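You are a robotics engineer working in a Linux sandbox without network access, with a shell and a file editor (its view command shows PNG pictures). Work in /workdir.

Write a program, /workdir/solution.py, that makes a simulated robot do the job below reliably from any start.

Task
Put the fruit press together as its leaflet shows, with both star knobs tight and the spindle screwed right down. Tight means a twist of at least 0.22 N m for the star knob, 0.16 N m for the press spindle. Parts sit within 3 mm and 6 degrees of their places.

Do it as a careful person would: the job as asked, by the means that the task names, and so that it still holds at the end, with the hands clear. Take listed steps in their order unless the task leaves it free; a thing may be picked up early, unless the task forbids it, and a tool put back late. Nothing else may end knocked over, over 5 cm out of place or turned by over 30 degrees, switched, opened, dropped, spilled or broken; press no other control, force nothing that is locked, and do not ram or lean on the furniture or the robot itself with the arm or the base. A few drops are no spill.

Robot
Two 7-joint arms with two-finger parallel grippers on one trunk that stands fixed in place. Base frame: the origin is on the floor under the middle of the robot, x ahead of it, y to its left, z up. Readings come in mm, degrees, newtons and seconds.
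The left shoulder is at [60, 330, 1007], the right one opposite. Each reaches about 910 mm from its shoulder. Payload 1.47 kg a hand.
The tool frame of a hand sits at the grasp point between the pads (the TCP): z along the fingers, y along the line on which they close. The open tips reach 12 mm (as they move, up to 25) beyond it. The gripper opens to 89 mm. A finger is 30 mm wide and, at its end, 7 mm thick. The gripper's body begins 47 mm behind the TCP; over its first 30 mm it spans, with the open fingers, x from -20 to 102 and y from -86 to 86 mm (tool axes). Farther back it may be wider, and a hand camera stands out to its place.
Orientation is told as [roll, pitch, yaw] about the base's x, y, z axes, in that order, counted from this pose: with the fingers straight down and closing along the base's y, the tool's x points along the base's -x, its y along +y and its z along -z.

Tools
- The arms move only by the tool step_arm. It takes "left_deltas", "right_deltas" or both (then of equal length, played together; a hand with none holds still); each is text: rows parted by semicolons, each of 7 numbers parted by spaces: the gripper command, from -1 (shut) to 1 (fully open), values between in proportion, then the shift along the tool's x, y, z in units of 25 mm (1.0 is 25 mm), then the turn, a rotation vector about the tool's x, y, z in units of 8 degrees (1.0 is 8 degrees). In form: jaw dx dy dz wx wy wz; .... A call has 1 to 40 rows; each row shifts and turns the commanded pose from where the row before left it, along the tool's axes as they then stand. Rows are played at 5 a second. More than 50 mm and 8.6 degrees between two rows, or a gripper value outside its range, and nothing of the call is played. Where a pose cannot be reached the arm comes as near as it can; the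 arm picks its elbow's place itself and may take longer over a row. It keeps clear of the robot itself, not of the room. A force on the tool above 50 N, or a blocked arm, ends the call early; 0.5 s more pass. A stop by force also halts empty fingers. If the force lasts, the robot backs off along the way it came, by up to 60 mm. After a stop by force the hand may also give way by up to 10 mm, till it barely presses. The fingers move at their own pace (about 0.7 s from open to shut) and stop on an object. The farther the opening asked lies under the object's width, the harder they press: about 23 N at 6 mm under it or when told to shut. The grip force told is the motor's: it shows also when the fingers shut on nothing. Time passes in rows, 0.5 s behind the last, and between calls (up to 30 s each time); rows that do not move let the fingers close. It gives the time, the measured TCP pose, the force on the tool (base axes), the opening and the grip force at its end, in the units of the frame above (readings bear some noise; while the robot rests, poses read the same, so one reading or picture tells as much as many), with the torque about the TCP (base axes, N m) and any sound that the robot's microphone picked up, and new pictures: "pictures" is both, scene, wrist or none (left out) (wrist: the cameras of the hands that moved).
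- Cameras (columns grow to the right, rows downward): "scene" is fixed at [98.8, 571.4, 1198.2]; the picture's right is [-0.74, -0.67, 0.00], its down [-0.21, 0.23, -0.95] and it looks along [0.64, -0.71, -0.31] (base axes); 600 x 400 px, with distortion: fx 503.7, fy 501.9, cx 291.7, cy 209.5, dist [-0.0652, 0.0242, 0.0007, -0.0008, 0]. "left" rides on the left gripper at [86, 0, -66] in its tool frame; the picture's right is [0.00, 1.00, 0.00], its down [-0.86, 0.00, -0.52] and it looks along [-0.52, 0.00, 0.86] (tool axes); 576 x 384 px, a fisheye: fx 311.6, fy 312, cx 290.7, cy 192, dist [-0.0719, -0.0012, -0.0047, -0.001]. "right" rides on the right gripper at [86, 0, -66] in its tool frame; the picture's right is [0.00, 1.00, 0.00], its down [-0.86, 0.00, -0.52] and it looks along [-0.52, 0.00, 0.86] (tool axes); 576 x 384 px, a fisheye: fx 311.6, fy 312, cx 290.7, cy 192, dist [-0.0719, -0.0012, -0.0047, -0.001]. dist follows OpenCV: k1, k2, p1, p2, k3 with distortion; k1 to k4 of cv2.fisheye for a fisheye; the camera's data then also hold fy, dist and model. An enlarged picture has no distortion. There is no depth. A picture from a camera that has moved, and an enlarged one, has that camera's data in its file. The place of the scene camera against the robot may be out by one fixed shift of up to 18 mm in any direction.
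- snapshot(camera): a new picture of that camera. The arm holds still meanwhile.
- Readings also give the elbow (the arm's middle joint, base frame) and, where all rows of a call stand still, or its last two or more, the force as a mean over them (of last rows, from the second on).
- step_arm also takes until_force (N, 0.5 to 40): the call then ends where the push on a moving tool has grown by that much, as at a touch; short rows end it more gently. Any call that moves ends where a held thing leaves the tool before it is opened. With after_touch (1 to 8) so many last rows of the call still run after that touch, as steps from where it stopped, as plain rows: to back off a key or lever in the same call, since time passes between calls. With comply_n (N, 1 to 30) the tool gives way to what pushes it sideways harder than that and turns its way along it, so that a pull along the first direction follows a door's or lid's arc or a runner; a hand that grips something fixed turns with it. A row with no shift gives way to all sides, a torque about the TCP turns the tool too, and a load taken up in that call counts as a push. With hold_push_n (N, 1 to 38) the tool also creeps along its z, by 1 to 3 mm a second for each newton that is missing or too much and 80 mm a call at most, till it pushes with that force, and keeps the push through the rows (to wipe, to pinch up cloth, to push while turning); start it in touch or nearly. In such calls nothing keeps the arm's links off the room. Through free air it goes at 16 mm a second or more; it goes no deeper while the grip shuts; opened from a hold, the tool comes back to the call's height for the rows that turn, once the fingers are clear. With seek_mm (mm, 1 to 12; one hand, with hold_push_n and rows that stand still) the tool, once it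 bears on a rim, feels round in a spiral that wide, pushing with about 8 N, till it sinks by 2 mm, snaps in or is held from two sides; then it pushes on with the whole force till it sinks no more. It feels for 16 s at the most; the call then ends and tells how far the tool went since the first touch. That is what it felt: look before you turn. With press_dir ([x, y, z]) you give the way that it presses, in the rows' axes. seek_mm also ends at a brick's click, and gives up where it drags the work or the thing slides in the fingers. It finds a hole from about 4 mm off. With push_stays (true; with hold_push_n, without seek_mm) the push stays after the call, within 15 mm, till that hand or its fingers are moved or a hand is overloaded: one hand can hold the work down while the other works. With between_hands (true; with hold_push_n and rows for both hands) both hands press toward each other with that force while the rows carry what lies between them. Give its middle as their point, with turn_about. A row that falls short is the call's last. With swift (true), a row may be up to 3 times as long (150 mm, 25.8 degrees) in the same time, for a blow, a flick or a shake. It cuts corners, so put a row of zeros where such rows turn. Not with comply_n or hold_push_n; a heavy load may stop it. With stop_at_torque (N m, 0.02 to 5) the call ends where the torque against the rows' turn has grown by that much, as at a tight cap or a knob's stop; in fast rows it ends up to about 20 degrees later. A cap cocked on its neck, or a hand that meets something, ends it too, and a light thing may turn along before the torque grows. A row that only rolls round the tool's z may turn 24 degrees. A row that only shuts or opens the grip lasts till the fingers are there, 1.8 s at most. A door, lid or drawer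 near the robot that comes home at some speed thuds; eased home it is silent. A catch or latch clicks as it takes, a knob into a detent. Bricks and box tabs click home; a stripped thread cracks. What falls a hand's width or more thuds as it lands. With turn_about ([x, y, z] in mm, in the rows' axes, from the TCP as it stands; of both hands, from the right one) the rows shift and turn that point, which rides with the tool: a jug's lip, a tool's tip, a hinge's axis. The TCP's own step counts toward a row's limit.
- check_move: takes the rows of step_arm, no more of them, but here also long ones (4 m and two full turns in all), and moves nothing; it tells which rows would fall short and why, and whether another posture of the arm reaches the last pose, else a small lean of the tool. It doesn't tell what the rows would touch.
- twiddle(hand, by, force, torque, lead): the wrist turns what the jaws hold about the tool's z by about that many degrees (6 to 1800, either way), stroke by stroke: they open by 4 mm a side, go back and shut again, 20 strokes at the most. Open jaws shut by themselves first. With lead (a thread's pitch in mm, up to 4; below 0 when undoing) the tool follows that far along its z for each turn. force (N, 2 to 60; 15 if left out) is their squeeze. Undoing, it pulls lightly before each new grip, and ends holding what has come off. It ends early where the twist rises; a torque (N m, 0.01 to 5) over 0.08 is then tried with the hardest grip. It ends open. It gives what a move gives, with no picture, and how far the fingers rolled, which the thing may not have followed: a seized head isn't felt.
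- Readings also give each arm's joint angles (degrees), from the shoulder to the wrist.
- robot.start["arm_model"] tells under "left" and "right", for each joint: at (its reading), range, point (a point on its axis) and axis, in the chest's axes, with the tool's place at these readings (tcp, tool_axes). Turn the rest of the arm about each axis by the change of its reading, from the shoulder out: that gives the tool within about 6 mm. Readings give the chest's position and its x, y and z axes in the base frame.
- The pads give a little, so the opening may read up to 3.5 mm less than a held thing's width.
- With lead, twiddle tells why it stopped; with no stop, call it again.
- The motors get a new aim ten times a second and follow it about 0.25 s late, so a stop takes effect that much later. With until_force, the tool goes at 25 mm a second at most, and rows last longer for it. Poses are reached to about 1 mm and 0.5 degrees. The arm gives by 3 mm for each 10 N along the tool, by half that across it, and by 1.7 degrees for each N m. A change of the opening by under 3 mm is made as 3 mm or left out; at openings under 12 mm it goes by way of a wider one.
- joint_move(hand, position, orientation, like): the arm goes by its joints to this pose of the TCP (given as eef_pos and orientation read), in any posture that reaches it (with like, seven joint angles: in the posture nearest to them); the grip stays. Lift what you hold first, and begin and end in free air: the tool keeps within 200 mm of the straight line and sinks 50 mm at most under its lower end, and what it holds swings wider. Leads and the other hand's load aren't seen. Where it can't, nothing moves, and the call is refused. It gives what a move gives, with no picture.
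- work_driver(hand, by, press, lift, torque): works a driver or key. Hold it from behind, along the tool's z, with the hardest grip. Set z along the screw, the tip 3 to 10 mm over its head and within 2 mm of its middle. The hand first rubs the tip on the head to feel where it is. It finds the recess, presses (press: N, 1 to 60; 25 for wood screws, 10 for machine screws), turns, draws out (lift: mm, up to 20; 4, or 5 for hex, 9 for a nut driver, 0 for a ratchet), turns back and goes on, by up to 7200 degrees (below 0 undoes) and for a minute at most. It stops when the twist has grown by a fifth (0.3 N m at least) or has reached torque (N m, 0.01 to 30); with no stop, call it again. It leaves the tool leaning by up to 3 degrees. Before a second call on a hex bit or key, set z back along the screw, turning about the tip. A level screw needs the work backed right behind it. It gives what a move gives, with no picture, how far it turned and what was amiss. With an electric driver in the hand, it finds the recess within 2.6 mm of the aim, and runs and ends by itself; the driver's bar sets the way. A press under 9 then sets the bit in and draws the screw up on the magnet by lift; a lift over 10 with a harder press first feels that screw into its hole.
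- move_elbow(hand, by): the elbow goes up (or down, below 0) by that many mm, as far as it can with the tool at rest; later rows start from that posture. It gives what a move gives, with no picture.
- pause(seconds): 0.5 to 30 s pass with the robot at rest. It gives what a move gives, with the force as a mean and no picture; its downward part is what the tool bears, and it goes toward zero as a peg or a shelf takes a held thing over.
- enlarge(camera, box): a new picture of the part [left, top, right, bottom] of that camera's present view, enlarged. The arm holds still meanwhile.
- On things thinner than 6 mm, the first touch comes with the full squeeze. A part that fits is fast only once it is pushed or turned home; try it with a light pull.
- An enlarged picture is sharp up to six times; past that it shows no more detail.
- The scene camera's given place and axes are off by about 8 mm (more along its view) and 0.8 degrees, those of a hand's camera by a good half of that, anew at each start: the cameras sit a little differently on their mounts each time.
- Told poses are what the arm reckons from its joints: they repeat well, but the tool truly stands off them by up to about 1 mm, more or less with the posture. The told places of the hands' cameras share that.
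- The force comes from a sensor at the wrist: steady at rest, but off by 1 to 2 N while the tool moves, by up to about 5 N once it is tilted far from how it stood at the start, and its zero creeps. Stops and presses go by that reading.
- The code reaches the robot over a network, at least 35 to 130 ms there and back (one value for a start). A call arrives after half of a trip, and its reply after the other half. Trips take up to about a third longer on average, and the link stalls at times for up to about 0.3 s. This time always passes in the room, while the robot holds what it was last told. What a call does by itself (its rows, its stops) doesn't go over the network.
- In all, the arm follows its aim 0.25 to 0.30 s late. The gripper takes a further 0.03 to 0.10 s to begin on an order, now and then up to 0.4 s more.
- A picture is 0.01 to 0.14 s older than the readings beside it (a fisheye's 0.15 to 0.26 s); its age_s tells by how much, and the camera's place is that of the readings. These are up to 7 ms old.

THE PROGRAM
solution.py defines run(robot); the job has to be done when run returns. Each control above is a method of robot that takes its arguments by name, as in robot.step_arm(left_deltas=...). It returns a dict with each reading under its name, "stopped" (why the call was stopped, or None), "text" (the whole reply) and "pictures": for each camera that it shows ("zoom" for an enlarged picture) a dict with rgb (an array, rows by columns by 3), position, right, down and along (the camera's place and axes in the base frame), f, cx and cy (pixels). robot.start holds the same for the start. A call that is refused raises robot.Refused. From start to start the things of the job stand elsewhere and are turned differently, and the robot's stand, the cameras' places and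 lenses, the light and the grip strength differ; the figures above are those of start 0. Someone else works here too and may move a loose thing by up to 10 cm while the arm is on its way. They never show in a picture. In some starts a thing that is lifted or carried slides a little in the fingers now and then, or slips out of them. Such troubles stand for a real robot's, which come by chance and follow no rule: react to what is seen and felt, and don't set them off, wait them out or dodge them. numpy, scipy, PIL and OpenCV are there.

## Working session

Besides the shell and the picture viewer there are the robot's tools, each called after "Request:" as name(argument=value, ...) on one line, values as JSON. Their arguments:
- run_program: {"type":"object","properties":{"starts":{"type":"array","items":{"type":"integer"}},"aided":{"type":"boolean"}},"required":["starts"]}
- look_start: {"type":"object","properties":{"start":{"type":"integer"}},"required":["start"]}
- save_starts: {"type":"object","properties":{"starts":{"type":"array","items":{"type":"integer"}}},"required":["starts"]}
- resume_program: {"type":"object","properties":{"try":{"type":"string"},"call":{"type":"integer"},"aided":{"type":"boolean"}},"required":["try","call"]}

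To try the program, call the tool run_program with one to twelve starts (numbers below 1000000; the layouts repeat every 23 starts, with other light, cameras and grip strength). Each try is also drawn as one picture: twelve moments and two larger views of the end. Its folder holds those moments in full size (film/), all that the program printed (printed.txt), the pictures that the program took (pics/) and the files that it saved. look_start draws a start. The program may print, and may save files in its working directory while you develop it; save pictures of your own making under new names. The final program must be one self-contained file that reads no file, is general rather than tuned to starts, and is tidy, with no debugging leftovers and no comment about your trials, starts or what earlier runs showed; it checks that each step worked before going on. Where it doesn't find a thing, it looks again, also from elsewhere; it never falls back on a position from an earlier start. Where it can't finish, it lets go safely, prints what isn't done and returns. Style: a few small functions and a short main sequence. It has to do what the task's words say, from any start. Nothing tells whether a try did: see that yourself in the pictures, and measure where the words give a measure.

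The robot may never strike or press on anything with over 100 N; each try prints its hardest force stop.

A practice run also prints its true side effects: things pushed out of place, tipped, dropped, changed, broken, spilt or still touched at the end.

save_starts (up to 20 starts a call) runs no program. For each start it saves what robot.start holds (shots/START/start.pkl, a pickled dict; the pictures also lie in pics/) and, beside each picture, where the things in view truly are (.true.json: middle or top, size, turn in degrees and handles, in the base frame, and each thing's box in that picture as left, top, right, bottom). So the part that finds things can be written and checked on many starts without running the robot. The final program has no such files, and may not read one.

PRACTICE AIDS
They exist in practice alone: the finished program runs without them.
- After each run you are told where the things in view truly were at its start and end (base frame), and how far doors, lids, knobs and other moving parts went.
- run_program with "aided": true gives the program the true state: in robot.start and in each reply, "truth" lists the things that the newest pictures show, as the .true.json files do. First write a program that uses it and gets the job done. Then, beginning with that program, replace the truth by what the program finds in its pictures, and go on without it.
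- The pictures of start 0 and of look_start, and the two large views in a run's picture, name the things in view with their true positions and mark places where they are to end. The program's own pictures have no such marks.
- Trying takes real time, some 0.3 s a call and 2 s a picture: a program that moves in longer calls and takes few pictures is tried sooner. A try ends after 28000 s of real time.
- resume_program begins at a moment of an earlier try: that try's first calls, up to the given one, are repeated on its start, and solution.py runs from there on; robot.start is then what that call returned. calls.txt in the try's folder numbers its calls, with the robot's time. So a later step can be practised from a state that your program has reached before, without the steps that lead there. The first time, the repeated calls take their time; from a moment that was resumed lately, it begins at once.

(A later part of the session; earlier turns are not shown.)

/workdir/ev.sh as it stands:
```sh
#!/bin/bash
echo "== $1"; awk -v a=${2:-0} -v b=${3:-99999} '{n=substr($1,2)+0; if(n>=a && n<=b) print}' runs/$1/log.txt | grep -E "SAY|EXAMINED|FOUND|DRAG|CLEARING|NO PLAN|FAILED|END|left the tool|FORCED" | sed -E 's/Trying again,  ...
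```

Request:
run_program(starts=[0,1,3,4,6,8,9,17], aided=true)

```text
start 0: the program ran to its end; ended at 1991 s after 810 calls; force stops 0; side effects: press beam on the floor; picture: runs/019_start0/film.png
truly, at the start (base frame, mm): basket stave middle [634.0, 200.0, 796.0], turned -90.0 degrees; basket stave middle [634.0, 162.0, 796.0], turned -90.0 degrees; basket stave middle [634.0, 124.0, 796.0], turned -90.0 degrees; basket stave middle [634.0, 86.0, 796.0], turned -90.0 degrees; basket stave middle [634.0, 48.0, 796.0], turned -90.0 degrees; basket stave middle [634.0, 10.0, 796.0], turned -90.0 degrees; basket stave middle [706.0, 200.0, 796.0], turned -90.0 degrees; basket stave middle [706.0, 162.0, 796.0], turned -90.0 degrees; basket stave middle [706.0, 124.0, 796.0], turned -90.0 degrees; basket stave middle [706.0, 86.0, 796.0], turned -90.0 degrees; basket stave middle [706.0, 48.0, 796.0], turned -90.0 degrees; basket stave middle [706.0, 10.0, 796.0], turned -90.0 degrees; basket hoop middle [765.0, -576.0, 749.0], turned 96.0 degrees; pressing plate middle [857.0, 110.0, 782.0], turned -90.0 degrees; press crossbeam middle [540.0, -156.0, 754.0], turned 87.0 degrees; spacer sleeve middle [614.0, -167.0, 770.0], turned 116.0 degrees
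truly, at the end (base frame, mm): basket stave middle [725.0, -140.0, 817.0], turned 180.0 degrees; basket stave middle [673.0, -230.0, 817.0], turned 120.0 degrees; basket stave middle [695.0, -252.0, 817.0], turned 151.0 degrees; basket stave middle [724.0, -260.0, 817.0], turned 180.0 degrees; basket stave middle [777.0, -230.0, 817.0], turned -120.0 degrees; basket stave middle [755.0, -253.0, 817.0], turned -150.0 degrees; basket stave middle [665.0, -200.0, 817.0], turned 90.0 degrees; basket stave middle [673.0, -170.0, 817.0], turned -120.0 degrees; basket stave middle [695.0, -149.0, 817.0], turned -149.0 degrees; basket stave middle [777.0, -170.0, 817.0], turned -60.0 degrees; basket stave middle [755.0, -149.0, 817.0], turned -30.0 degrees; basket stave middle [785.0, -199.0, 817.0], turned -90.0 degrees; basket hoop middle [724.0, -201.0, 862.0], turned 133.0 degrees; pressing plate middle [726.0, -200.0, 828.0], turned -141.0 degrees; press crossbeam middle [411.0, -163.0, 18.0], turned 94.0 degrees; spacer sleeve middle [725.0, -318.0, 870.0], turned 118.0 degrees
Trying again, as the stave slipped out of the fingers
Trying again, as the crossbeam slipped out of the fingers
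Trying again, as the crossbeam slipped out of the fingers
Trying again, as the crossbeam had to be shoved into the open
STEP FAILED crossbeam a crossbeam could not be brought to its place
Trying again, as the star knob slipped out of the fingers
Trying again, as the star knob slipped out of the fingers
Trying again, as the star knob had to be shoved into the open
Trying again, as the star knob had to be shoved into the open
FAIL IndexError('list index out of range')

start 1: the program ran to its end; ended at 1899 s after 805 calls; force stops 0; side effects: none; picture: runs/019_start1/film.png
truly, at the start (base frame, mm): basket stave middle [634.0, 300.0, 796.0], turned -90.0 degrees; basket stave middle [634.0, 262.0, 796.0], turned -90.0 degrees; basket stave middle [634.0, 224.0, 796.0], turned -90.0 degrees; basket stave middle [634.0, 186.0, 796.0], turned -90.0 degrees; basket stave middle [634.0, 148.0, 796.0], turned -90.0 degrees; basket stave middle [634.0, 110.0, 796.0], turned -90.0 degrees; basket stave middle [706.0, 300.0, 796.0], turned -90.0 degrees; basket stave middle [706.0, 262.0, 796.0], turned -90.0 degrees; basket stave middle [706.0, 224.0, 796.0], turned -90.0 degrees; basket stave middle [706.0, 186.0, 796.0], turned -90.0 degrees; basket stave middle [706.0, 148.0, 796.0], turned -90.0 degrees; basket stave middle [706.0, 110.0, 796.0], turned -90.0 degrees; basket hoop middle [804.0, -349.0, 749.0], turned 16.0 degrees; pressing plate middle [908.0, 213.0, 782.0], turned -119.0 degrees; press crossbeam middle [562.0, -51.0, 754.0], turned -95.0 degrees; spacer sleeve middle [598.0, 395.0, 770.0], turned 135.0 degrees
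truly, at the end (base frame, mm): basket stave middle [673.0, -131.0, 817.0], turned -60.0 degrees; basket stave middle [777.0, -71.0, 817.0], turned -60.0 degrees; basket stave middle [665.0, -100.0, 817.0], turned -90.0 degrees; basket stave middle [725.0, -160.0, 817.0], turned 180.0 degrees; basket stave middle [777.0, -130.0, 817.0], turned -120.0 degrees; basket stave middle [755.0, -153.0, 817.0], turned -149.0 degrees; basket stave middle [725.0, -41.0, 817.0], turned 0.0 degrees; basket stave middle [695.0, -48.0, 817.0], turned -149.0 degrees; basket stave middle [673.0, -70.0, 817.0], turned -120.0 degrees; basket stave middle [695.0, -153.0, 817.0], turned -30.0 degrees; basket stave middle [755.0, -49.0, 817.0], turned -30.0 degrees; basket stave middle [785.0, -101.0, 817.0], turned -90.0 degrees; basket hoop middle [724.0, -101.0, 862.0], turned 32.0 degrees; pressing plate middle [814.0, 420.0, 772.0], turned 6.0 degrees; press crossbeam middle [562.0, -51.0, 754.0], turned -95.0 degrees; spacer sleeve middle [598.0, 395.0, 770.0], turned 135.0 degrees
Trying again, as the stave slipped out of the fingers
Trying again, as the stave slipped out of the fingers
Trying again, as the stave had to be shoved into the open
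Trying again, as the pressing plate slipped out of the fingers
Trying again, as the pressing plate had to be shoved into the open
STEP FAILED pressing plate a pressing plate could not be found
FAIL RuntimeError('time')

start 3: the program ran to its end; ended at 1497 s after 686 calls; force stops 0; side effects: none; picture: runs/019_start3/film.png
truly, at the start (base frame, mm): basket stave middle [634.0, 250.0, 796.0], turned -90.0 degrees; basket stave middle [634.0, 212.0, 796.0], turned -90.0 degrees; basket stave middle [634.0, 174.0, 796.0], turned -90.0 degrees; basket stave middle [634.0, 136.0, 796.0], turned -90.0 degrees; basket stave middle [634.0, 98.0, 796.0], turned -90.0 degrees; basket stave middle [634.0, 60.0, 796.0], turned -90.0 degrees; basket stave middle [706.0, 250.0, 796.0], turned -90.0 degrees; basket stave middle [706.0, 212.0, 796.0], turned -90.0 degrees; basket stave middle [706.0, 174.0, 796.0], turned -90.0 degrees; basket stave middle [706.0, 136.0, 796.0], turned -90.0 degrees; basket stave middle [706.0, 98.0, 796.0], turned -90.0 degrees; basket stave middle [706.0, 60.0, 796.0], turned -90.0 degrees; basket hoop middle [807.0, -453.0, 749.0], turned -77.0 degrees; pressing plate middle [823.0, 153.0, 782.0], turned 9.0 degrees; press crossbeam middle [549.0, -123.0, 754.0], turned -69.0 degrees; spacer sleeve middle [528.0, 58.0, 770.0], turned 164.0 degrees
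truly, at the end (base frame, mm): basket stave middle [696.0, -99.0, 817.0], turned -150.0 degrees; basket stave middle [673.0, -180.0, 817.0], turned 120.0 degrees; basket stave middle [695.0, -201.0, 817.0], turned 150.0 degrees; basket stave middle [725.0, -210.0, 817.0], turned -180.0 degrees; basket stave middle [776.0, -180.0, 817.0], turned -120.0 degrees; basket stave middle [755.0, -202.0, 817.0], turned -149.0 degrees; basket stave middle [724.0, -91.0, 817.0], turned 0.0 degrees; basket stave middle [674.0, -121.0, 817.0], turned -120.0 degrees; basket stave middle [665.0, -151.0, 817.0], turned -90.0 degrees; basket stave middle [777.0, -120.0, 817.0], turned -60.0 degrees; basket stave middle [755.0, -99.0, 817.0], turned -30.0 degrees; basket stave middle [785.0, -150.0, 817.0], turned -90.0 degrees; basket hoop middle [726.0, -151.0, 862.0], turned -47.0 degrees; pressing plate middle [725.0, -151.0, 828.0], turned -34.0 degrees; press crossbeam middle [725.0, -150.0, 914.0], turned -90.0 degrees; spacer sleeve middle [726.0, -269.0, 870.0], turned 147.0 degrees
Trying again, as the stave slipped out of the fingers
Trying again, as the stave slipped out of the fingers
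Trying again, as the stave slipped out of the fingers
Trying again, as the stave had to be shoved into the open
Trying again, as the crossbeam slipped out of the fingers
Trying again, as the star knob slipped out of the fingers
Trying again, as the star knob slipped out of the fingers
FAIL RuntimeError('time')

start 4: the program ran to its end; ended at 1474 s after 672 calls; force stops 0; side effects: none; picture: runs/019_start4/film.png
truly, at the start (base frame, mm): basket stave middle [634.0, 350.0, 796.0], turned -90.0 degrees; basket stave middle [634.0, 312.0, 796.0], turned -90.0 degrees; basket stave middle [634.0, 274.0, 796.0], turned -90.0 degrees; basket stave middle [634.0, 236.0, 796.0], turned -90.0 degrees; basket stave middle [634.0, 198.0, 796.0], turned -90.0 degrees; basket stave middle [634.0, 160.0, 796.0], turned -90.0 degrees; basket stave middle [706.0, 350.0, 796.0], turned -90.0 degrees; basket stave middle [706.0, 312.0, 796.0], turned -90.0 degrees; basket stave middle [706.0, 274.0, 796.0], turned -90.0 degrees; basket stave middle [706.0, 236.0, 796.0], turned -90.0 degrees; basket stave middle [706.0, 198.0, 796.0], turned -90.0 degrees; basket stave middle [706.0, 160.0, 796.0], turned -90.0 degrees; basket hoop middle [759.0, -332.0, 749.0], turned 90.0 degrees; pressing plate middle [942.0, 233.0, 782.0], turned 14.0 degrees; press crossbeam middle [569.0, 16.0, 754.0], turned -94.0 degrees; spacer sleeve middle [839.0, 155.0, 770.0], turned 68.0 degrees
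truly, at the end (base frame, mm): basket stave middle [675.0, -21.0, 817.0], turned -121.0 degrees; basket stave middle [725.0, 7.0, 817.0], turned 180.0 degrees; basket stave middle [697.0, -100.0, 817.0], turned 150.0 degrees; basket stave middle [725.0, -110.0, 817.0], turned 180.0 degrees; basket stave middle [753.0, -1.0, 817.0], turned -30.0 degrees; basket stave middle [785.0, -50.0, 817.0], turned -88.0 degrees; basket stave middle [697.0, -1.0, 817.0], turned -150.0 degrees; basket stave middle [674.0, -80.0, 817.0], turned 120.0 degrees; basket stave middle [665.0, -50.0, 817.0], turned 89.0 degrees; basket stave middle [774.0, -22.0, 817.0], turned 120.0 degrees; basket stave middle [777.0, -80.0, 817.0], turned -119.0 degrees; basket stave middle [755.0, -102.0, 817.0], turned -150.0 degrees; basket hoop middle [727.0, -49.0, 862.0], turned -156.0 degrees; pressing plate middle [727.0, -52.0, 828.0], turned 17.0 degrees; press crossbeam middle [672.0, 66.0, 776.0], turned 48.0 degrees; spacer sleeve middle [725.0, -168.0, 870.0], turned 80.0 degrees
Trying again, as the stave slipped out of the fingers
Trying again, as the stave slipped out of the fingers
Trying again, as the stave had to be shoved into the open
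Trying again, as the hoop slipped out of the fingers
Trying again, as the pressing plate slipped out of the fingers
Trying again, as the pressing plate does not go in
Trying again, as the crossbeam slipped out of the fingers
Trying again, as the right arm fell short
Trying again, as the right arm was stopped: stopped in row 7 (right hand): the arm was blocked; the commanded pose is now the measured one
Trying again, as the crossbeam is not where it was
STEP FAILED crossbeam a crossbeam could not be brought to its place
FAIL RuntimeError('time')

start 6: the program ran to its end; ended at 1481 s after 627 calls; force stops 0; side effects: none; picture: runs/019_start6/film.png
truly, at the start (base frame, mm): basket stave middle [634.0, 300.0, 796.0], turned -90.0 degrees; basket stave middle [634.0, 262.0, 796.0], turned -90.0 degrees; basket stave middle [634.0, 224.0, 796.0], turned -90.0 degrees; basket stave middle [634.0, 186.0, 796.0], turned -90.0 degrees; basket stave middle [634.0, 148.0, 796.0], turned -90.0 degrees; basket stave middle [634.0, 110.0, 796.0], turned -90.0 degrees; basket stave middle [706.0, 300.0, 796.0], turned -90.0 degrees; basket stave middle [706.0, 262.0, 796.0], turned -90.0 degrees; basket stave middle [706.0, 224.0, 796.0], turned -90.0 degrees; basket stave middle [706.0, 186.0, 796.0], turned -90.0 degrees; basket stave middle [706.0, 148.0, 796.0], turned -90.0 degrees; basket stave middle [706.0, 110.0, 796.0], turned -90.0 degrees; basket hoop middle [826.0, -373.0, 749.0], turned 92.0 degrees; pressing plate middle [841.0, 192.0, 782.0], turned 172.0 degrees; press crossbeam middle [580.0, -88.0, 754.0], turned -89.0 degrees; spacer sleeve middle [504.0, -33.0, 770.0], turned 27.0 degrees
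truly, at the end (base frame, mm): basket stave middle [673.0, -130.0, 817.0], turned 120.0 degrees; basket stave middle [777.0, -70.0, 817.0], turned -59.0 degrees; basket stave middle [725.0, -161.0, 817.0], turned -180.0 degrees; basket stave middle [741.0, 123.0, 745.0], turned 3.0 degrees; basket stave middle [777.0, -130.0, 817.0], turned -120.0 degrees; basket stave middle [755.0, -152.0, 817.0], turned 27.0 degrees; basket stave middle [694.0, -48.0, 817.0], turned -150.0 degrees; basket stave middle [753.0, -4.0, 774.0], turned 88.0 degrees; basket stave middle [706.0, 224.0, 796.0], turned -90.0 degrees; basket stave middle [695.0, -152.0, 817.0], turned -30.0 degrees; basket stave middle [754.0, -48.0, 817.0], turned -30.0 degrees; basket stave middle [785.0, -100.0, 817.0], turned -90.0 degrees; basket hoop middle [826.0, -373.0, 749.0], turned 92.0 degrees; pressing plate middle [841.0, 192.0, 782.0], turned 172.0 degrees; press crossbeam middle [580.0, -88.0, 754.0], turned -89.0 degrees; spacer sleeve middle [504.0, -33.0, 770.0], turned 27.0 degrees
Trying again, as the stave slipped out of the fingers
Trying again, as the stave slipped out of the fingers
Trying again, as the stave slipped out of the fingers
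Trying again, as the stave slipped out of the fingers
Trying again, as the stave slipped out of the fingers
Trying again, as the stave slipped out of the fingers
Trying again, as the stave was missed
Trying again, as the stave was missed
Trying again, as the stave had to be shoved into the open
FAIL RuntimeError('time')

start 8: the program ran to its end; ended at 1481 s after 715 calls; force stops 0; side effects: none; picture: runs/019_start8/film.png
truly, at the start (base frame, mm): basket stave middle [634.0, 350.0, 796.0], turned -90.0 degrees; basket stave middle [634.0, 312.0, 796.0], turned -90.0 degrees; basket stave middle [634.0, 274.0, 796.0], turned -90.0 degrees; basket stave middle [634.0, 236.0, 796.0], turned -90.0 degrees; basket stave middle [634.0, 198.0, 796.0], turned -90.0 degrees; basket stave middle [634.0, 160.0, 796.0], turned -90.0 degrees; basket stave middle [706.0, 350.0, 796.0], turned -90.0 degrees; basket stave middle [706.0, 312.0, 796.0], turned -90.0 degrees; basket stave middle [706.0, 274.0, 796.0], turned -90.0 degrees; basket stave middle [706.0, 236.0, 796.0], turned -90.0 degrees; basket stave middle [706.0, 198.0, 796.0], turned -90.0 degrees; basket stave middle [706.0, 160.0, 796.0], turned -90.0 degrees; basket hoop middle [782.0, -359.0, 749.0], turned 4.0 degrees; pressing plate middle [837.0, 311.0, 782.0], turned -149.0 degrees; press crossbeam middle [565.0, -26.0, 754.0], turned -93.0 degrees; spacer sleeve middle [506.0, -88.0, 770.0], turned 67.0 degrees
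truly, at the end (base frame, mm): basket stave middle [665.0, -51.0, 817.0], turned 91.0 degrees; basket stave middle [696.0, 0.0, 817.0], turned -150.0 degrees; basket stave middle [695.0, -102.0, 817.0], turned 151.0 degrees; basket stave middle [725.0, -111.0, 817.0], turned -180.0 degrees; basket stave middle [777.0, -80.0, 817.0], turned -120.0 degrees; basket stave middle [784.0, -51.0, 817.0], turned -90.0 degrees; basket stave middle [673.0, -21.0, 817.0], turned -119.0 degrees; basket stave middle [725.0, 10.0, 817.0], turned -179.0 degrees; basket stave middle [673.0, -80.0, 817.0], turned 120.0 degrees; basket stave middle [777.0, -21.0, 817.0], turned 120.0 degrees; basket stave middle [754.0, 1.0, 817.0], turned -30.0 degrees; basket stave middle [755.0, -102.0, 817.0], turned -150.0 degrees; basket hoop middle [725.0, -51.0, 862.0], turned 27.0 degrees; pressing plate middle [727.0, -51.0, 828.0], turned 60.0 degrees; press crossbeam middle [564.0, -26.0, 754.0], turned -94.0 degrees; spacer sleeve middle [725.0, -168.0, 870.0], turned -21.0 degrees
Trying again, as the stave slipped out of the fingers
Trying again, as the stave slipped out of the fingers
Trying again, as the stave slipped out of the fingers
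Trying again, as the stave slipped out of the fingers
Trying again, as the hoop slipped out of the fingers
Trying again, as the pressing plate slipped out of the fingers
Trying again, as the sleeve slipped out of the fingers
FAIL RuntimeError('time')

start 9: the program ran to its end; ended at 1541 s after 708 calls; force stops 0; side effects: none; picture: runs/019_start9/film.png
truly, at the start (base frame, mm): basket stave middle [634.0, 350.0, 796.0], turned -90.0 degrees; basket stave middle [634.0, 312.0, 796.0], turned -90.0 degrees; basket stave middle [634.0, 274.0, 796.0], turned -90.0 degrees; basket stave middle [634.0, 236.0, 796.0], turned -90.0 degrees; basket stave middle [634.0, 198.0, 796.0], turned -90.0 degrees; basket stave middle [634.0, 160.0, 796.0], turned -90.0 degrees; basket stave middle [706.0, 350.0, 796.0], turned -90.0 degrees; basket stave middle [706.0, 312.0, 796.0], turned -90.0 degrees; basket stave middle [706.0, 274.0, 796.0], turned -90.0 degrees; basket stave middle [706.0, 236.0, 796.0], turned -90.0 degrees; basket stave middle [706.0, 198.0, 796.0], turned -90.0 degrees; basket stave middle [706.0, 160.0, 796.0], turned -90.0 degrees; basket hoop middle [785.0, -322.0, 749.0], turned 180.0 degrees; pressing plate middle [905.0, 213.0, 782.0], turned 15.0 degrees; press crossbeam middle [569.0, -104.0, 754.0], turned 99.0 degrees; spacer sleeve middle [537.0, 412.0, 770.0], turned 108.0 degrees
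truly, at the end (base frame, mm): basket stave middle [666.0, -51.0, 817.0], turned 91.0 degrees; basket stave middle [695.0, 1.0, 817.0], turned -150.0 degrees; basket stave middle [695.0, -102.0, 817.0], turned 149.0 degrees; basket stave middle [725.0, -110.0, 817.0], turned 180.0 degrees; basket stave middle [777.0, -80.0, 817.0], turned -120.0 degrees; basket stave middle [785.0, -50.0, 817.0], turned -90.0 degrees; basket stave middle [674.0, -21.0, 817.0], turned -120.0 degrees; basket stave middle [725.0, 10.0, 817.0], turned 180.0 degrees; basket stave middle [675.0, -79.0, 817.0], turned 120.0 degrees; basket stave middle [776.0, -20.0, 817.0], turned 120.0 degrees; basket stave middle [755.0, 1.0, 817.0], turned 150.0 degrees; basket stave middle [755.0, -103.0, 817.0], turned -150.0 degrees; basket hoop middle [727.0, -50.0, 862.0], turned -176.0 degrees; pressing plate middle [726.0, -49.0, 828.0], turned 66.0 degrees; press crossbeam middle [725.0, -51.0, 914.0], turned -90.0 degrees; spacer sleeve middle [725.0, 68.0, 870.0], turned 88.0 degrees
Trying again, as the stave slipped out of the fingers
Trying again, as the stave slipped out of the fingers
Trying again, as the stave slipped out of the fingers
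Trying again, as the pressing plate slipped out of the fingers
Trying again, as the sleeve slipped out of the fingers
Trying again, as the sleeve had to be shoved into the open
Trying again, as the sleeve had to be shoved into the open
Trying again, as the crossbeam slipped out of the fingers
Trying again, as the crossbeam was missed
FAIL RuntimeError('time')

start 17: the program ran to its end; ended at 2686 s after 1382 calls; force stops 0; side effects: none; picture: runs/019_start17/film.png
truly, at the start (base frame, mm): basket stave middle [634.0, 300.0, 796.0], turned -90.0 degrees; basket stave middle [634.0, 262.0, 796.0], turned -90.0 degrees; basket stave middle [634.0, 224.0, 796.0], turned -90.0 degrees; basket stave middle [634.0, 186.0, 796.0], turned -90.0 degrees; basket stave middle [634.0, 148.0, 796.0], turned -90.0 degrees; basket stave middle [634.0, 110.0, 796.0], turned -90.0 degrees; basket stave middle [706.0, 300.0, 796.0], turned -90.0 degrees; basket stave middle [706.0, 262.0, 796.0], turned -90.0 degrees; basket stave middle [706.0, 224.0, 796.0], turned -90.0 degrees; basket stave middle [706.0, 186.0, 796.0], turned -90.0 degrees; basket stave middle [706.0, 148.0, 796.0], turned -90.0 degrees; basket stave middle [706.0, 110.0, 796.0], turned -90.0 degrees; basket hoop middle [759.0, -360.0, 749.0], turned -89.0 degrees; pressing plate middle [832.0, 193.0, 782.0], turned -119.0 degrees; press crossbeam middle [562.0, -37.0, 754.0], turned -91.0 degrees; spacer sleeve middle [491.0, -13.0, 770.0], turned -81.0 degrees
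truly, at the end (base frame, mm): basket stave middle [665.0, -100.0, 817.0], turned -90.0 degrees; basket stave middle [673.0, -130.0, 817.0], turned 121.0 degrees; basket stave middle [695.0, -152.0, 817.0], turned 150.0 degrees; basket stave middle [725.0, -160.0, 817.0], turned -180.0 degrees; basket stave middle [777.0, -130.0, 817.0], turned -119.0 degrees; basket stave middle [755.0, -152.0, 817.0], turned -149.0 degrees; basket stave middle [725.0, -41.0, 817.0], turned 1.0 degrees; basket stave middle [696.0, -48.0, 817.0], turned 31.0 degrees; basket stave middle [673.0, -70.0, 817.0], turned -121.0 degrees; basket stave middle [777.0, -70.0, 817.0], turned -60.0 degrees; basket stave middle [756.0, -48.0, 817.0], turned -30.0 degrees; basket stave middle [785.0, -101.0, 817.0], turned 90.0 degrees; basket hoop middle [725.0, -100.0, 862.0], turned -75.0 degrees; pressing plate middle [726.0, -100.0, 828.0], turned -164.0 degrees; press crossbeam middle [725.0, -100.0, 914.0], turned -90.0 degrees; spacer sleeve middle [724.0, -219.0, 870.0], turned -16.0 degrees
Trying again, as the stave slipped out of the fingers
Trying again, as the star knob slipped out of the fingers
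Trying again, as the star knob is not where it was
Trying again, as the spindle had to be shoved into the open
Trying again, as the spindle had to be shoved into the open
Trying again, as the spindle had to be shoved into the open
Trying again, as the spindle had to be shoved into the open
Trying again, as the spindle had to be shoved into the open
Trying again, as the spindle had to be shoved into the open
Trying again, as the spindle had to be shoved into the open
Trying again, as the spindle had to be shoved into the open
Trying again, as the spindle had to be shoved into the open
Trying again, as the spindle had to be shoved into the open
Trying again, as the spindle had to be shoved into the open
Trying again, as the spindle had to be shoved into the open
Trying again, as the spindle had to be shoved into the open
Trying again, as the spindle had to be shoved into the open
Trying again, as the spindle had to be shoved into the open
Trying again, as the spindle had to be shoved into the open
Trying again, as the spindle had to be shoved into the open
Trying again, as the spindle had to be shoved into the open
Trying again, as the spindle had to be shoved into the open
Trying again, as the spindle had to be shoved into the open
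Trying again, as the spindle had to be shoved into the open
Trying again, as the spindle had to be shoved into the open
Trying again, as the spindle had to be shoved into the open
Trying again, as the spindle had to be shoved into the open
STEP FAILED spindle a spindle could not be brought to its place
```

```bash
cd /workdir; for s in 0 1 3 4 6; do ./ev.sh 019_start$s | sed -E 's/truth \(\[//; s/\) \(\[.*//' | cut -c1-130; done
```

```text
== 019_start0
[194] FORCED DROP row 13
[197] SAY the stave slipped
[226] EXAMINED 0.98 [638 -32 751] up [1.00 0.00 0.00]
[226] FOUND 638, -33, 752], 90, 95)
[354] FORCED DROP row 5
[357] SAY the crossbeam slipped
[392] EXAMINED 0.93 [580 -167 753] up [0.00 0.00 1.00]
[392] FOUND 580, -167, 754], 0, 87)
[398] r t892 5 [582 -155 797] [0 40 87]
[398] SAY the crossbeam slipped
[399] r t892 8 [582 -155 810] [0 40 87]
[440] EXAMINED 0.54 [591 -101 753] up [0.00 0.00 -1.00]
[454] EXAMINED 0.95 [589 -169 754] up [0.00 0.00 1.00]
[454] FOUND 590, -169, 754], 0, 89)
[454] NO PLAN for crossbeam [590 -169 754]
[454] CLEARING None 0s
[454] DRAG press crossbeam from [589 -169 754] by [-135 36 0] left (607 -179 796) lean20 h-43 
[491] EXAMINED 0.46 [821 -177 784] up [0.17 0.83 0.53]
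[499] EXAMINED 0.36 [667 -132 876] up [0.00 1.00 0.00]
[513] EXAMINED 0.33 [682 -244 945] up [-0.97 0.05 0.25]
[527] EXAMINED 0.84 [832 -193 753] up [0.00 0.00 -1.00]
[527] FOUND 411, -163, 18], 90, 94)
[527] NO PLAN for crossbeam [833 -193 754]
[527] CLEARING None 0s
[527] STEP FAILED crossbeam a crossbeam could not be brought to its place
[534] r t1308 29 [586 -173 889] [-0 29 -172]
[534] SAY the star knob slipped
[569] EXAMINED 0.76 [534 -191 757] up [0.59 0.81 0.00]
[569] FOUND truth
[602] FORCED DROP row 7
[605] SAY the star knob slipped
[640] EXAMINED 0.76 [665 -425 757] up [0.50 0.86 0.00]
[640] FOUND truth
[640] NO PLAN for star knob [665 -425 758]
[640] CLEARING None 0s
[640] DRAG push star knob from [665 -425 757] by [21 5 0] right (626 -419 766) lean65 h-60 
[679] EXAMINED 0.44 [681 -429 760] up [0.04 0.95 -0.31]
[695] EXAMINED 0.00 None
[703] EXAMINED 0.21 [638 195 768] up [0.00 1.00 0.00]
[723] EXAMINED 0.37 [639 41 770] up [0.00 1.00 0.00]
[759] EXAMINED 0.72 [680 -425 757] up [0.52 0.86 0.01]
[759] FOUND truth
[759] NO PLAN for star knob [681 -425 758]
[759] CLEARING None 1s
[759] DRAG press star knob from [680 -425 757] by [58 15 0] right (683 -428 798) lean8 h16 
[792] EXAMINED 0.80 [743 -408 757] up [0.59 0.81 0.00]
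[792] FOUND truth
[810] END real 5096 rss 422 cpu 663
== 019_start1
[123] FORCED DROP row 21
[126] SAY the stave slipped
[155] EXAMINED 0.93 [699 -282 745] up [0.00 1.00 0.00]
[155] FOUND 700, -281, 745], 90, -103)
[155] NO PLAN for stave [699 -282 746]
[232] l t515 32 [705 273 967] [-0 39 90]
[232] SAY the stave slipped
[261] EXAMINED 0.99 [706 341 756] up [1.00 -0.01 -0.10]
[261] FOUND 707, 342, 756], 95, 90)
[261] NO PLAN for stave [699 -282 746]
[291] CLEARING None 1s
[291] DRAG press stave from [699 -282 745] by [-0 -20 0] right (705 -277 778) lean20 h5 
[326] EXAMINED 0.98 [700 -291 746] up [0.00 1.00 0.00]
[326] FOUND 701, -290, 745], 90, -102)
[390] FORCED DROP row 17
[393] SAY the pressing plate slipped
[450] EXAMINED 0.38 [538 -38 792] up [0.61 0.80 -0.02]
[460] EXAMINED 0.33 [527 -32 772] up [0.00 0.87 -0.48]
[476] EXAMINED 0.33 [528 -37 774] up [0.00 0.87 -0.48]
[486] EXAMINED 0.28 [526 36 772] up [0.00 0.87 -0.48]
[494] EXAMINED 0.21 [790 461 773] up [0.00 0.87 -0.48]
[502] EXAMINED 0.24 [798 461 774] up [0.00 0.87 -0.48]
[502] NOT FOUND 841, 467, 772], 119, 41
[558] EXAMINED 0.35 [537 -39 793] up [0.66 0.75 -0.02]
[568] EXAMINED 0.00 None
[584] EXAMINED 0.32 [518 -114 778] up [0.00 0.87 -0.48]
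[598] EXAMINED 0.31 [538 -31 792] up [-0.65 0.76 -0.03]
[608] EXAMINED 0.86 [804 425 772] up [0.00 0.87 -0.48]
[608] FOUND 803, 426, 772], 119, 11)
[608] NO PLAN for pressing plate [804 426 772]
[608] CLEARING None 0s
[608] DRAG press pressing plate from [804 425 772] by [-200 0 0] left (799 429 866) lean20 h8 
[661] EXAMINED 0.24 [797 444 772] up [0.00 0.87 -0.48]
[669] EXAMINED 0.20 [771 479 825] up [-0.54 0.82 0.21]
[685] EXAMINED 0.26 [521 -83 785] up [0.00 0.87 -0.48]
[695] EXAMINED 0.30 [534 -40 786] up [-0.33 0.93 -0.15]
[709] EXAMINED 0.21 [535 28 800] up [0.06 0.96 0.26]
[709] NOT FOUND 814, 420, 772], 119, 6)
[757] EXAMINED 0.34 [536 -32 792] up [-0.58 0.81 -0.11]
[773] EXAMINED 0.35 [537 -40 801] up [0.63 0.78 -0.04]
[787] EXAMINED 0.30 [514 -119 774] up [0.00 0.87 -0.48]
[797] EXAMINED 0.18 [767 478 825] up [0.46 -0.73 0.51]
[805] EXAMINED 0.25 [796 443 778] up [0.00 0.87 -0.48]
[805] NOT FOUND 814, 420, 772], 119, 6)
[805] STEP FAILED pressing plate a pressing plate could not be found
[805] END real 5116 rss 461 cpu 670
== 019_start3
[119] FORCED DROP row 16
[122] SAY the stave slipped
[151] EXAMINED 1.01 [688 -161 817] up [0.00 0.00 1.00]
[151] FOUND 688, -160, 817], 0, 163)
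[187] FORCED DROP row 4
[190] SAY the stave slipped
[229] EXAMINED 1.03 [674 120 764] up [0.00 1.00 0.00]
[229] FOUND 675, 120, 765], 90, 87)
[297] FORCED DROP row 10
[300] SAY the stave slipped
[339] EXAMINED 0.98 [669 66 756] up [0.58 0.81 0.00]
[339] FOUND 669, 66, 757], 90, 167)
[339] NO PLAN for stave [670 66 756]
[354] CLEARING None 0s
[354] DRAG push stave from [669 66 756] by [-5 -21 0] right (671 134 772) lean65 h-14 
[393] EXAMINED 0.92 [664 56 749] up [0.13 0.99 -0.01]
[393] FOUND 665, 57, 751], 90, -180)
[501] FORCED DROP row 6
[504] SAY the crossbeam slipped
[545] EXAMINED 0.98 [506 -122 753] up [0.00 0.00 1.00]
[545] FOUND 507, -123, 754], 0, -66)
[567] r t1240 27 [539 -309 794] [0 29 -103]
[567] SAY the star knob slipped
[602] EXAMINED 0.79 [544 -330 752] up [0.00 0.00 1.00]
[602] FOUND truth
[630] FORCED DROP row 3
[633] SAY the star knob slipped
[668] EXAMINED 0.82 [608 -454 752] up [0.00 0.00 1.00]
[668] FOUND truth
[686] END real 4094 rss 402 cpu 413
== 019_start4
[61] FORCED DROP row 15
[64] SAY the stave slipped
[95] EXAMINED 0.98 [703 -52 782] up [0.09 0.97 -0.22]
[95] FOUND 704, -51, 783], 78, -32)
[229] FORCED DROP row 3
[232] SAY the stave slipped
[261] EXAMINED 0.88 [744 165 744] up [0.15 0.99 0.00]
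[261] FOUND 744, 166, 745], 90, 174)
[261] NO PLAN for stave [744 166 745]
[321] CLEARING None 0s
[321] DRAG press stave from [744 165 744] by [60 103 0] left (730 127 777) lean35 h-42 
[354] EXAMINED 0.92 [773 200 743] up [0.00 1.00 0.00]
[354] FOUND 774, 201, 745], 90, 174)
[405] FORCED DROP row 20
[408] SAY the hoop slipped
[437] EXAMINED 0.89 [722 -94 834] up [0.71 0.48 0.52]
[437] FOUND 722, -93, 836], 59, 121)
[464] FORCED DROP row 12
[467] SAY the pressing plate slipped
[496] EXAMINED 0.90 [880 249 781] up [0.00 0.00 1.00]
[496] FOUND 880, 252, 782], 0, 48)
[526] SAY the pressing plate does not go in
[590] FORCED DROP row 5
[593] SAY the crossbeam slipped
[620] EXAMINED 0.95 [561 16 756] up [0.00 1.00 0.00]
[620] FOUND 562, 17, 758], 90, -95)
[636] SAY the right arm fell short
[637] SAY the right arm was stopped: stopped in row 7 (right hand): the arm was blocked; the commanded pose is now the measured on
[645] SAY the crossbeam is not where it was
[672] EXAMINED 1.00 [673 66 767] up [0.00 0.00 -1.00]
[672] FOUND 672, 66, 776], 0, 48)
[672] NO PLAN for crossbeam [673 67 767]
[672] CLEARING None 0s
[672] STEP FAILED crossbeam a crossbeam could not be brought to its place
[672] END real 4409 rss 406 cpu 391
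== 019_start6
[63] FORCED DROP row 13
[66] SAY the stave slipped
[101] EXAMINED 0.95 [747 -110 784] up [-0.05 0.97 0.25]
[101] FOUND 747, -110, 784], 76, -121)
[152] FORCED DROP row 3
[155] SAY the stave slipped
[188] EXAMINED 0.91 [740 123 745] up [0.00 1.00 0.00]
[188] FOUND 740, 123, 745], 90, 2)
[188] NO PLAN for stave [740 124 746]
[209] FORCED DROP row 8
[212] SAY the stave slipped
[247] EXAMINED 0.84 [706 103 771] up [1.00 0.00 0.00]
[247] FOUND 706, 102, 766], 80, -89)
[247] NO PLAN for stave [740 124 746]
[305] FORCED DROP row 10
[308] SAY the stave slipped
[343] EXAMINED 1.02 [664 38 767] up [0.00 1.00 0.00]
[343] FOUND 665, 39, 767], 90, -177)
[343] NO PLAN for stave [740 124 746]
[364] FORCED DROP row 22
[367] SAY the stave slipped
[402] EXAMINED 0.97 [676 94 760] up [0.21 0.95 -0.23]
[402] FOUND 676, 95, 760], 104, -51)
[402] NO PLAN for stave [740 124 746]
[445] FORCED DROP row 29
[448] SAY the stave slipped
[477] EXAMINED 0.99 [736 0 787] up [0.91 0.31 -0.28]
[477] FOUND 736, 0, 788], 106, 62)
[477] NO PLAN for stave [740 124 746]
[484] SAY the stave was missed
[515] EXAMINED 0.97 [736 -2 774] up [1.00 0.00 0.00]
[515] FOUND 736, -3, 774], 90, 90)
[515] NO PLAN for stave [736 -3 775]
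[515] CLEARING stave[725 -40 818] 0s
[522] SAY the stave was missed
[557] EXAMINED 0.98 [725 -44 817] up [-0.00 -0.09 1.00]
[557] FOUND 726, -44, 817], 175, 180)
[557] NO PLAN for stave [736 -3 775]
[557] CLEARING stave[726 -44 818] 0s
[571] NO PLAN for stave [736 -3 775]
[571] CLEARING None 92s
[571] DRAG push stave from [736 -2 774] by [22 0 0] right (656 3 790) lean65 h-22 
[604] EXAMINED 0.43 [736 -31 890] up [0.21 0.14 0.97]
[612] EXAMINED 1.01 [752 -4 774] up [1.00 0.00 0.00]
[612] FOUND 753, -4, 774], 90, 88)
[612] NO PLAN for stave [740 124 746]
[627] END real 4314 rss 409 cpu 582
```

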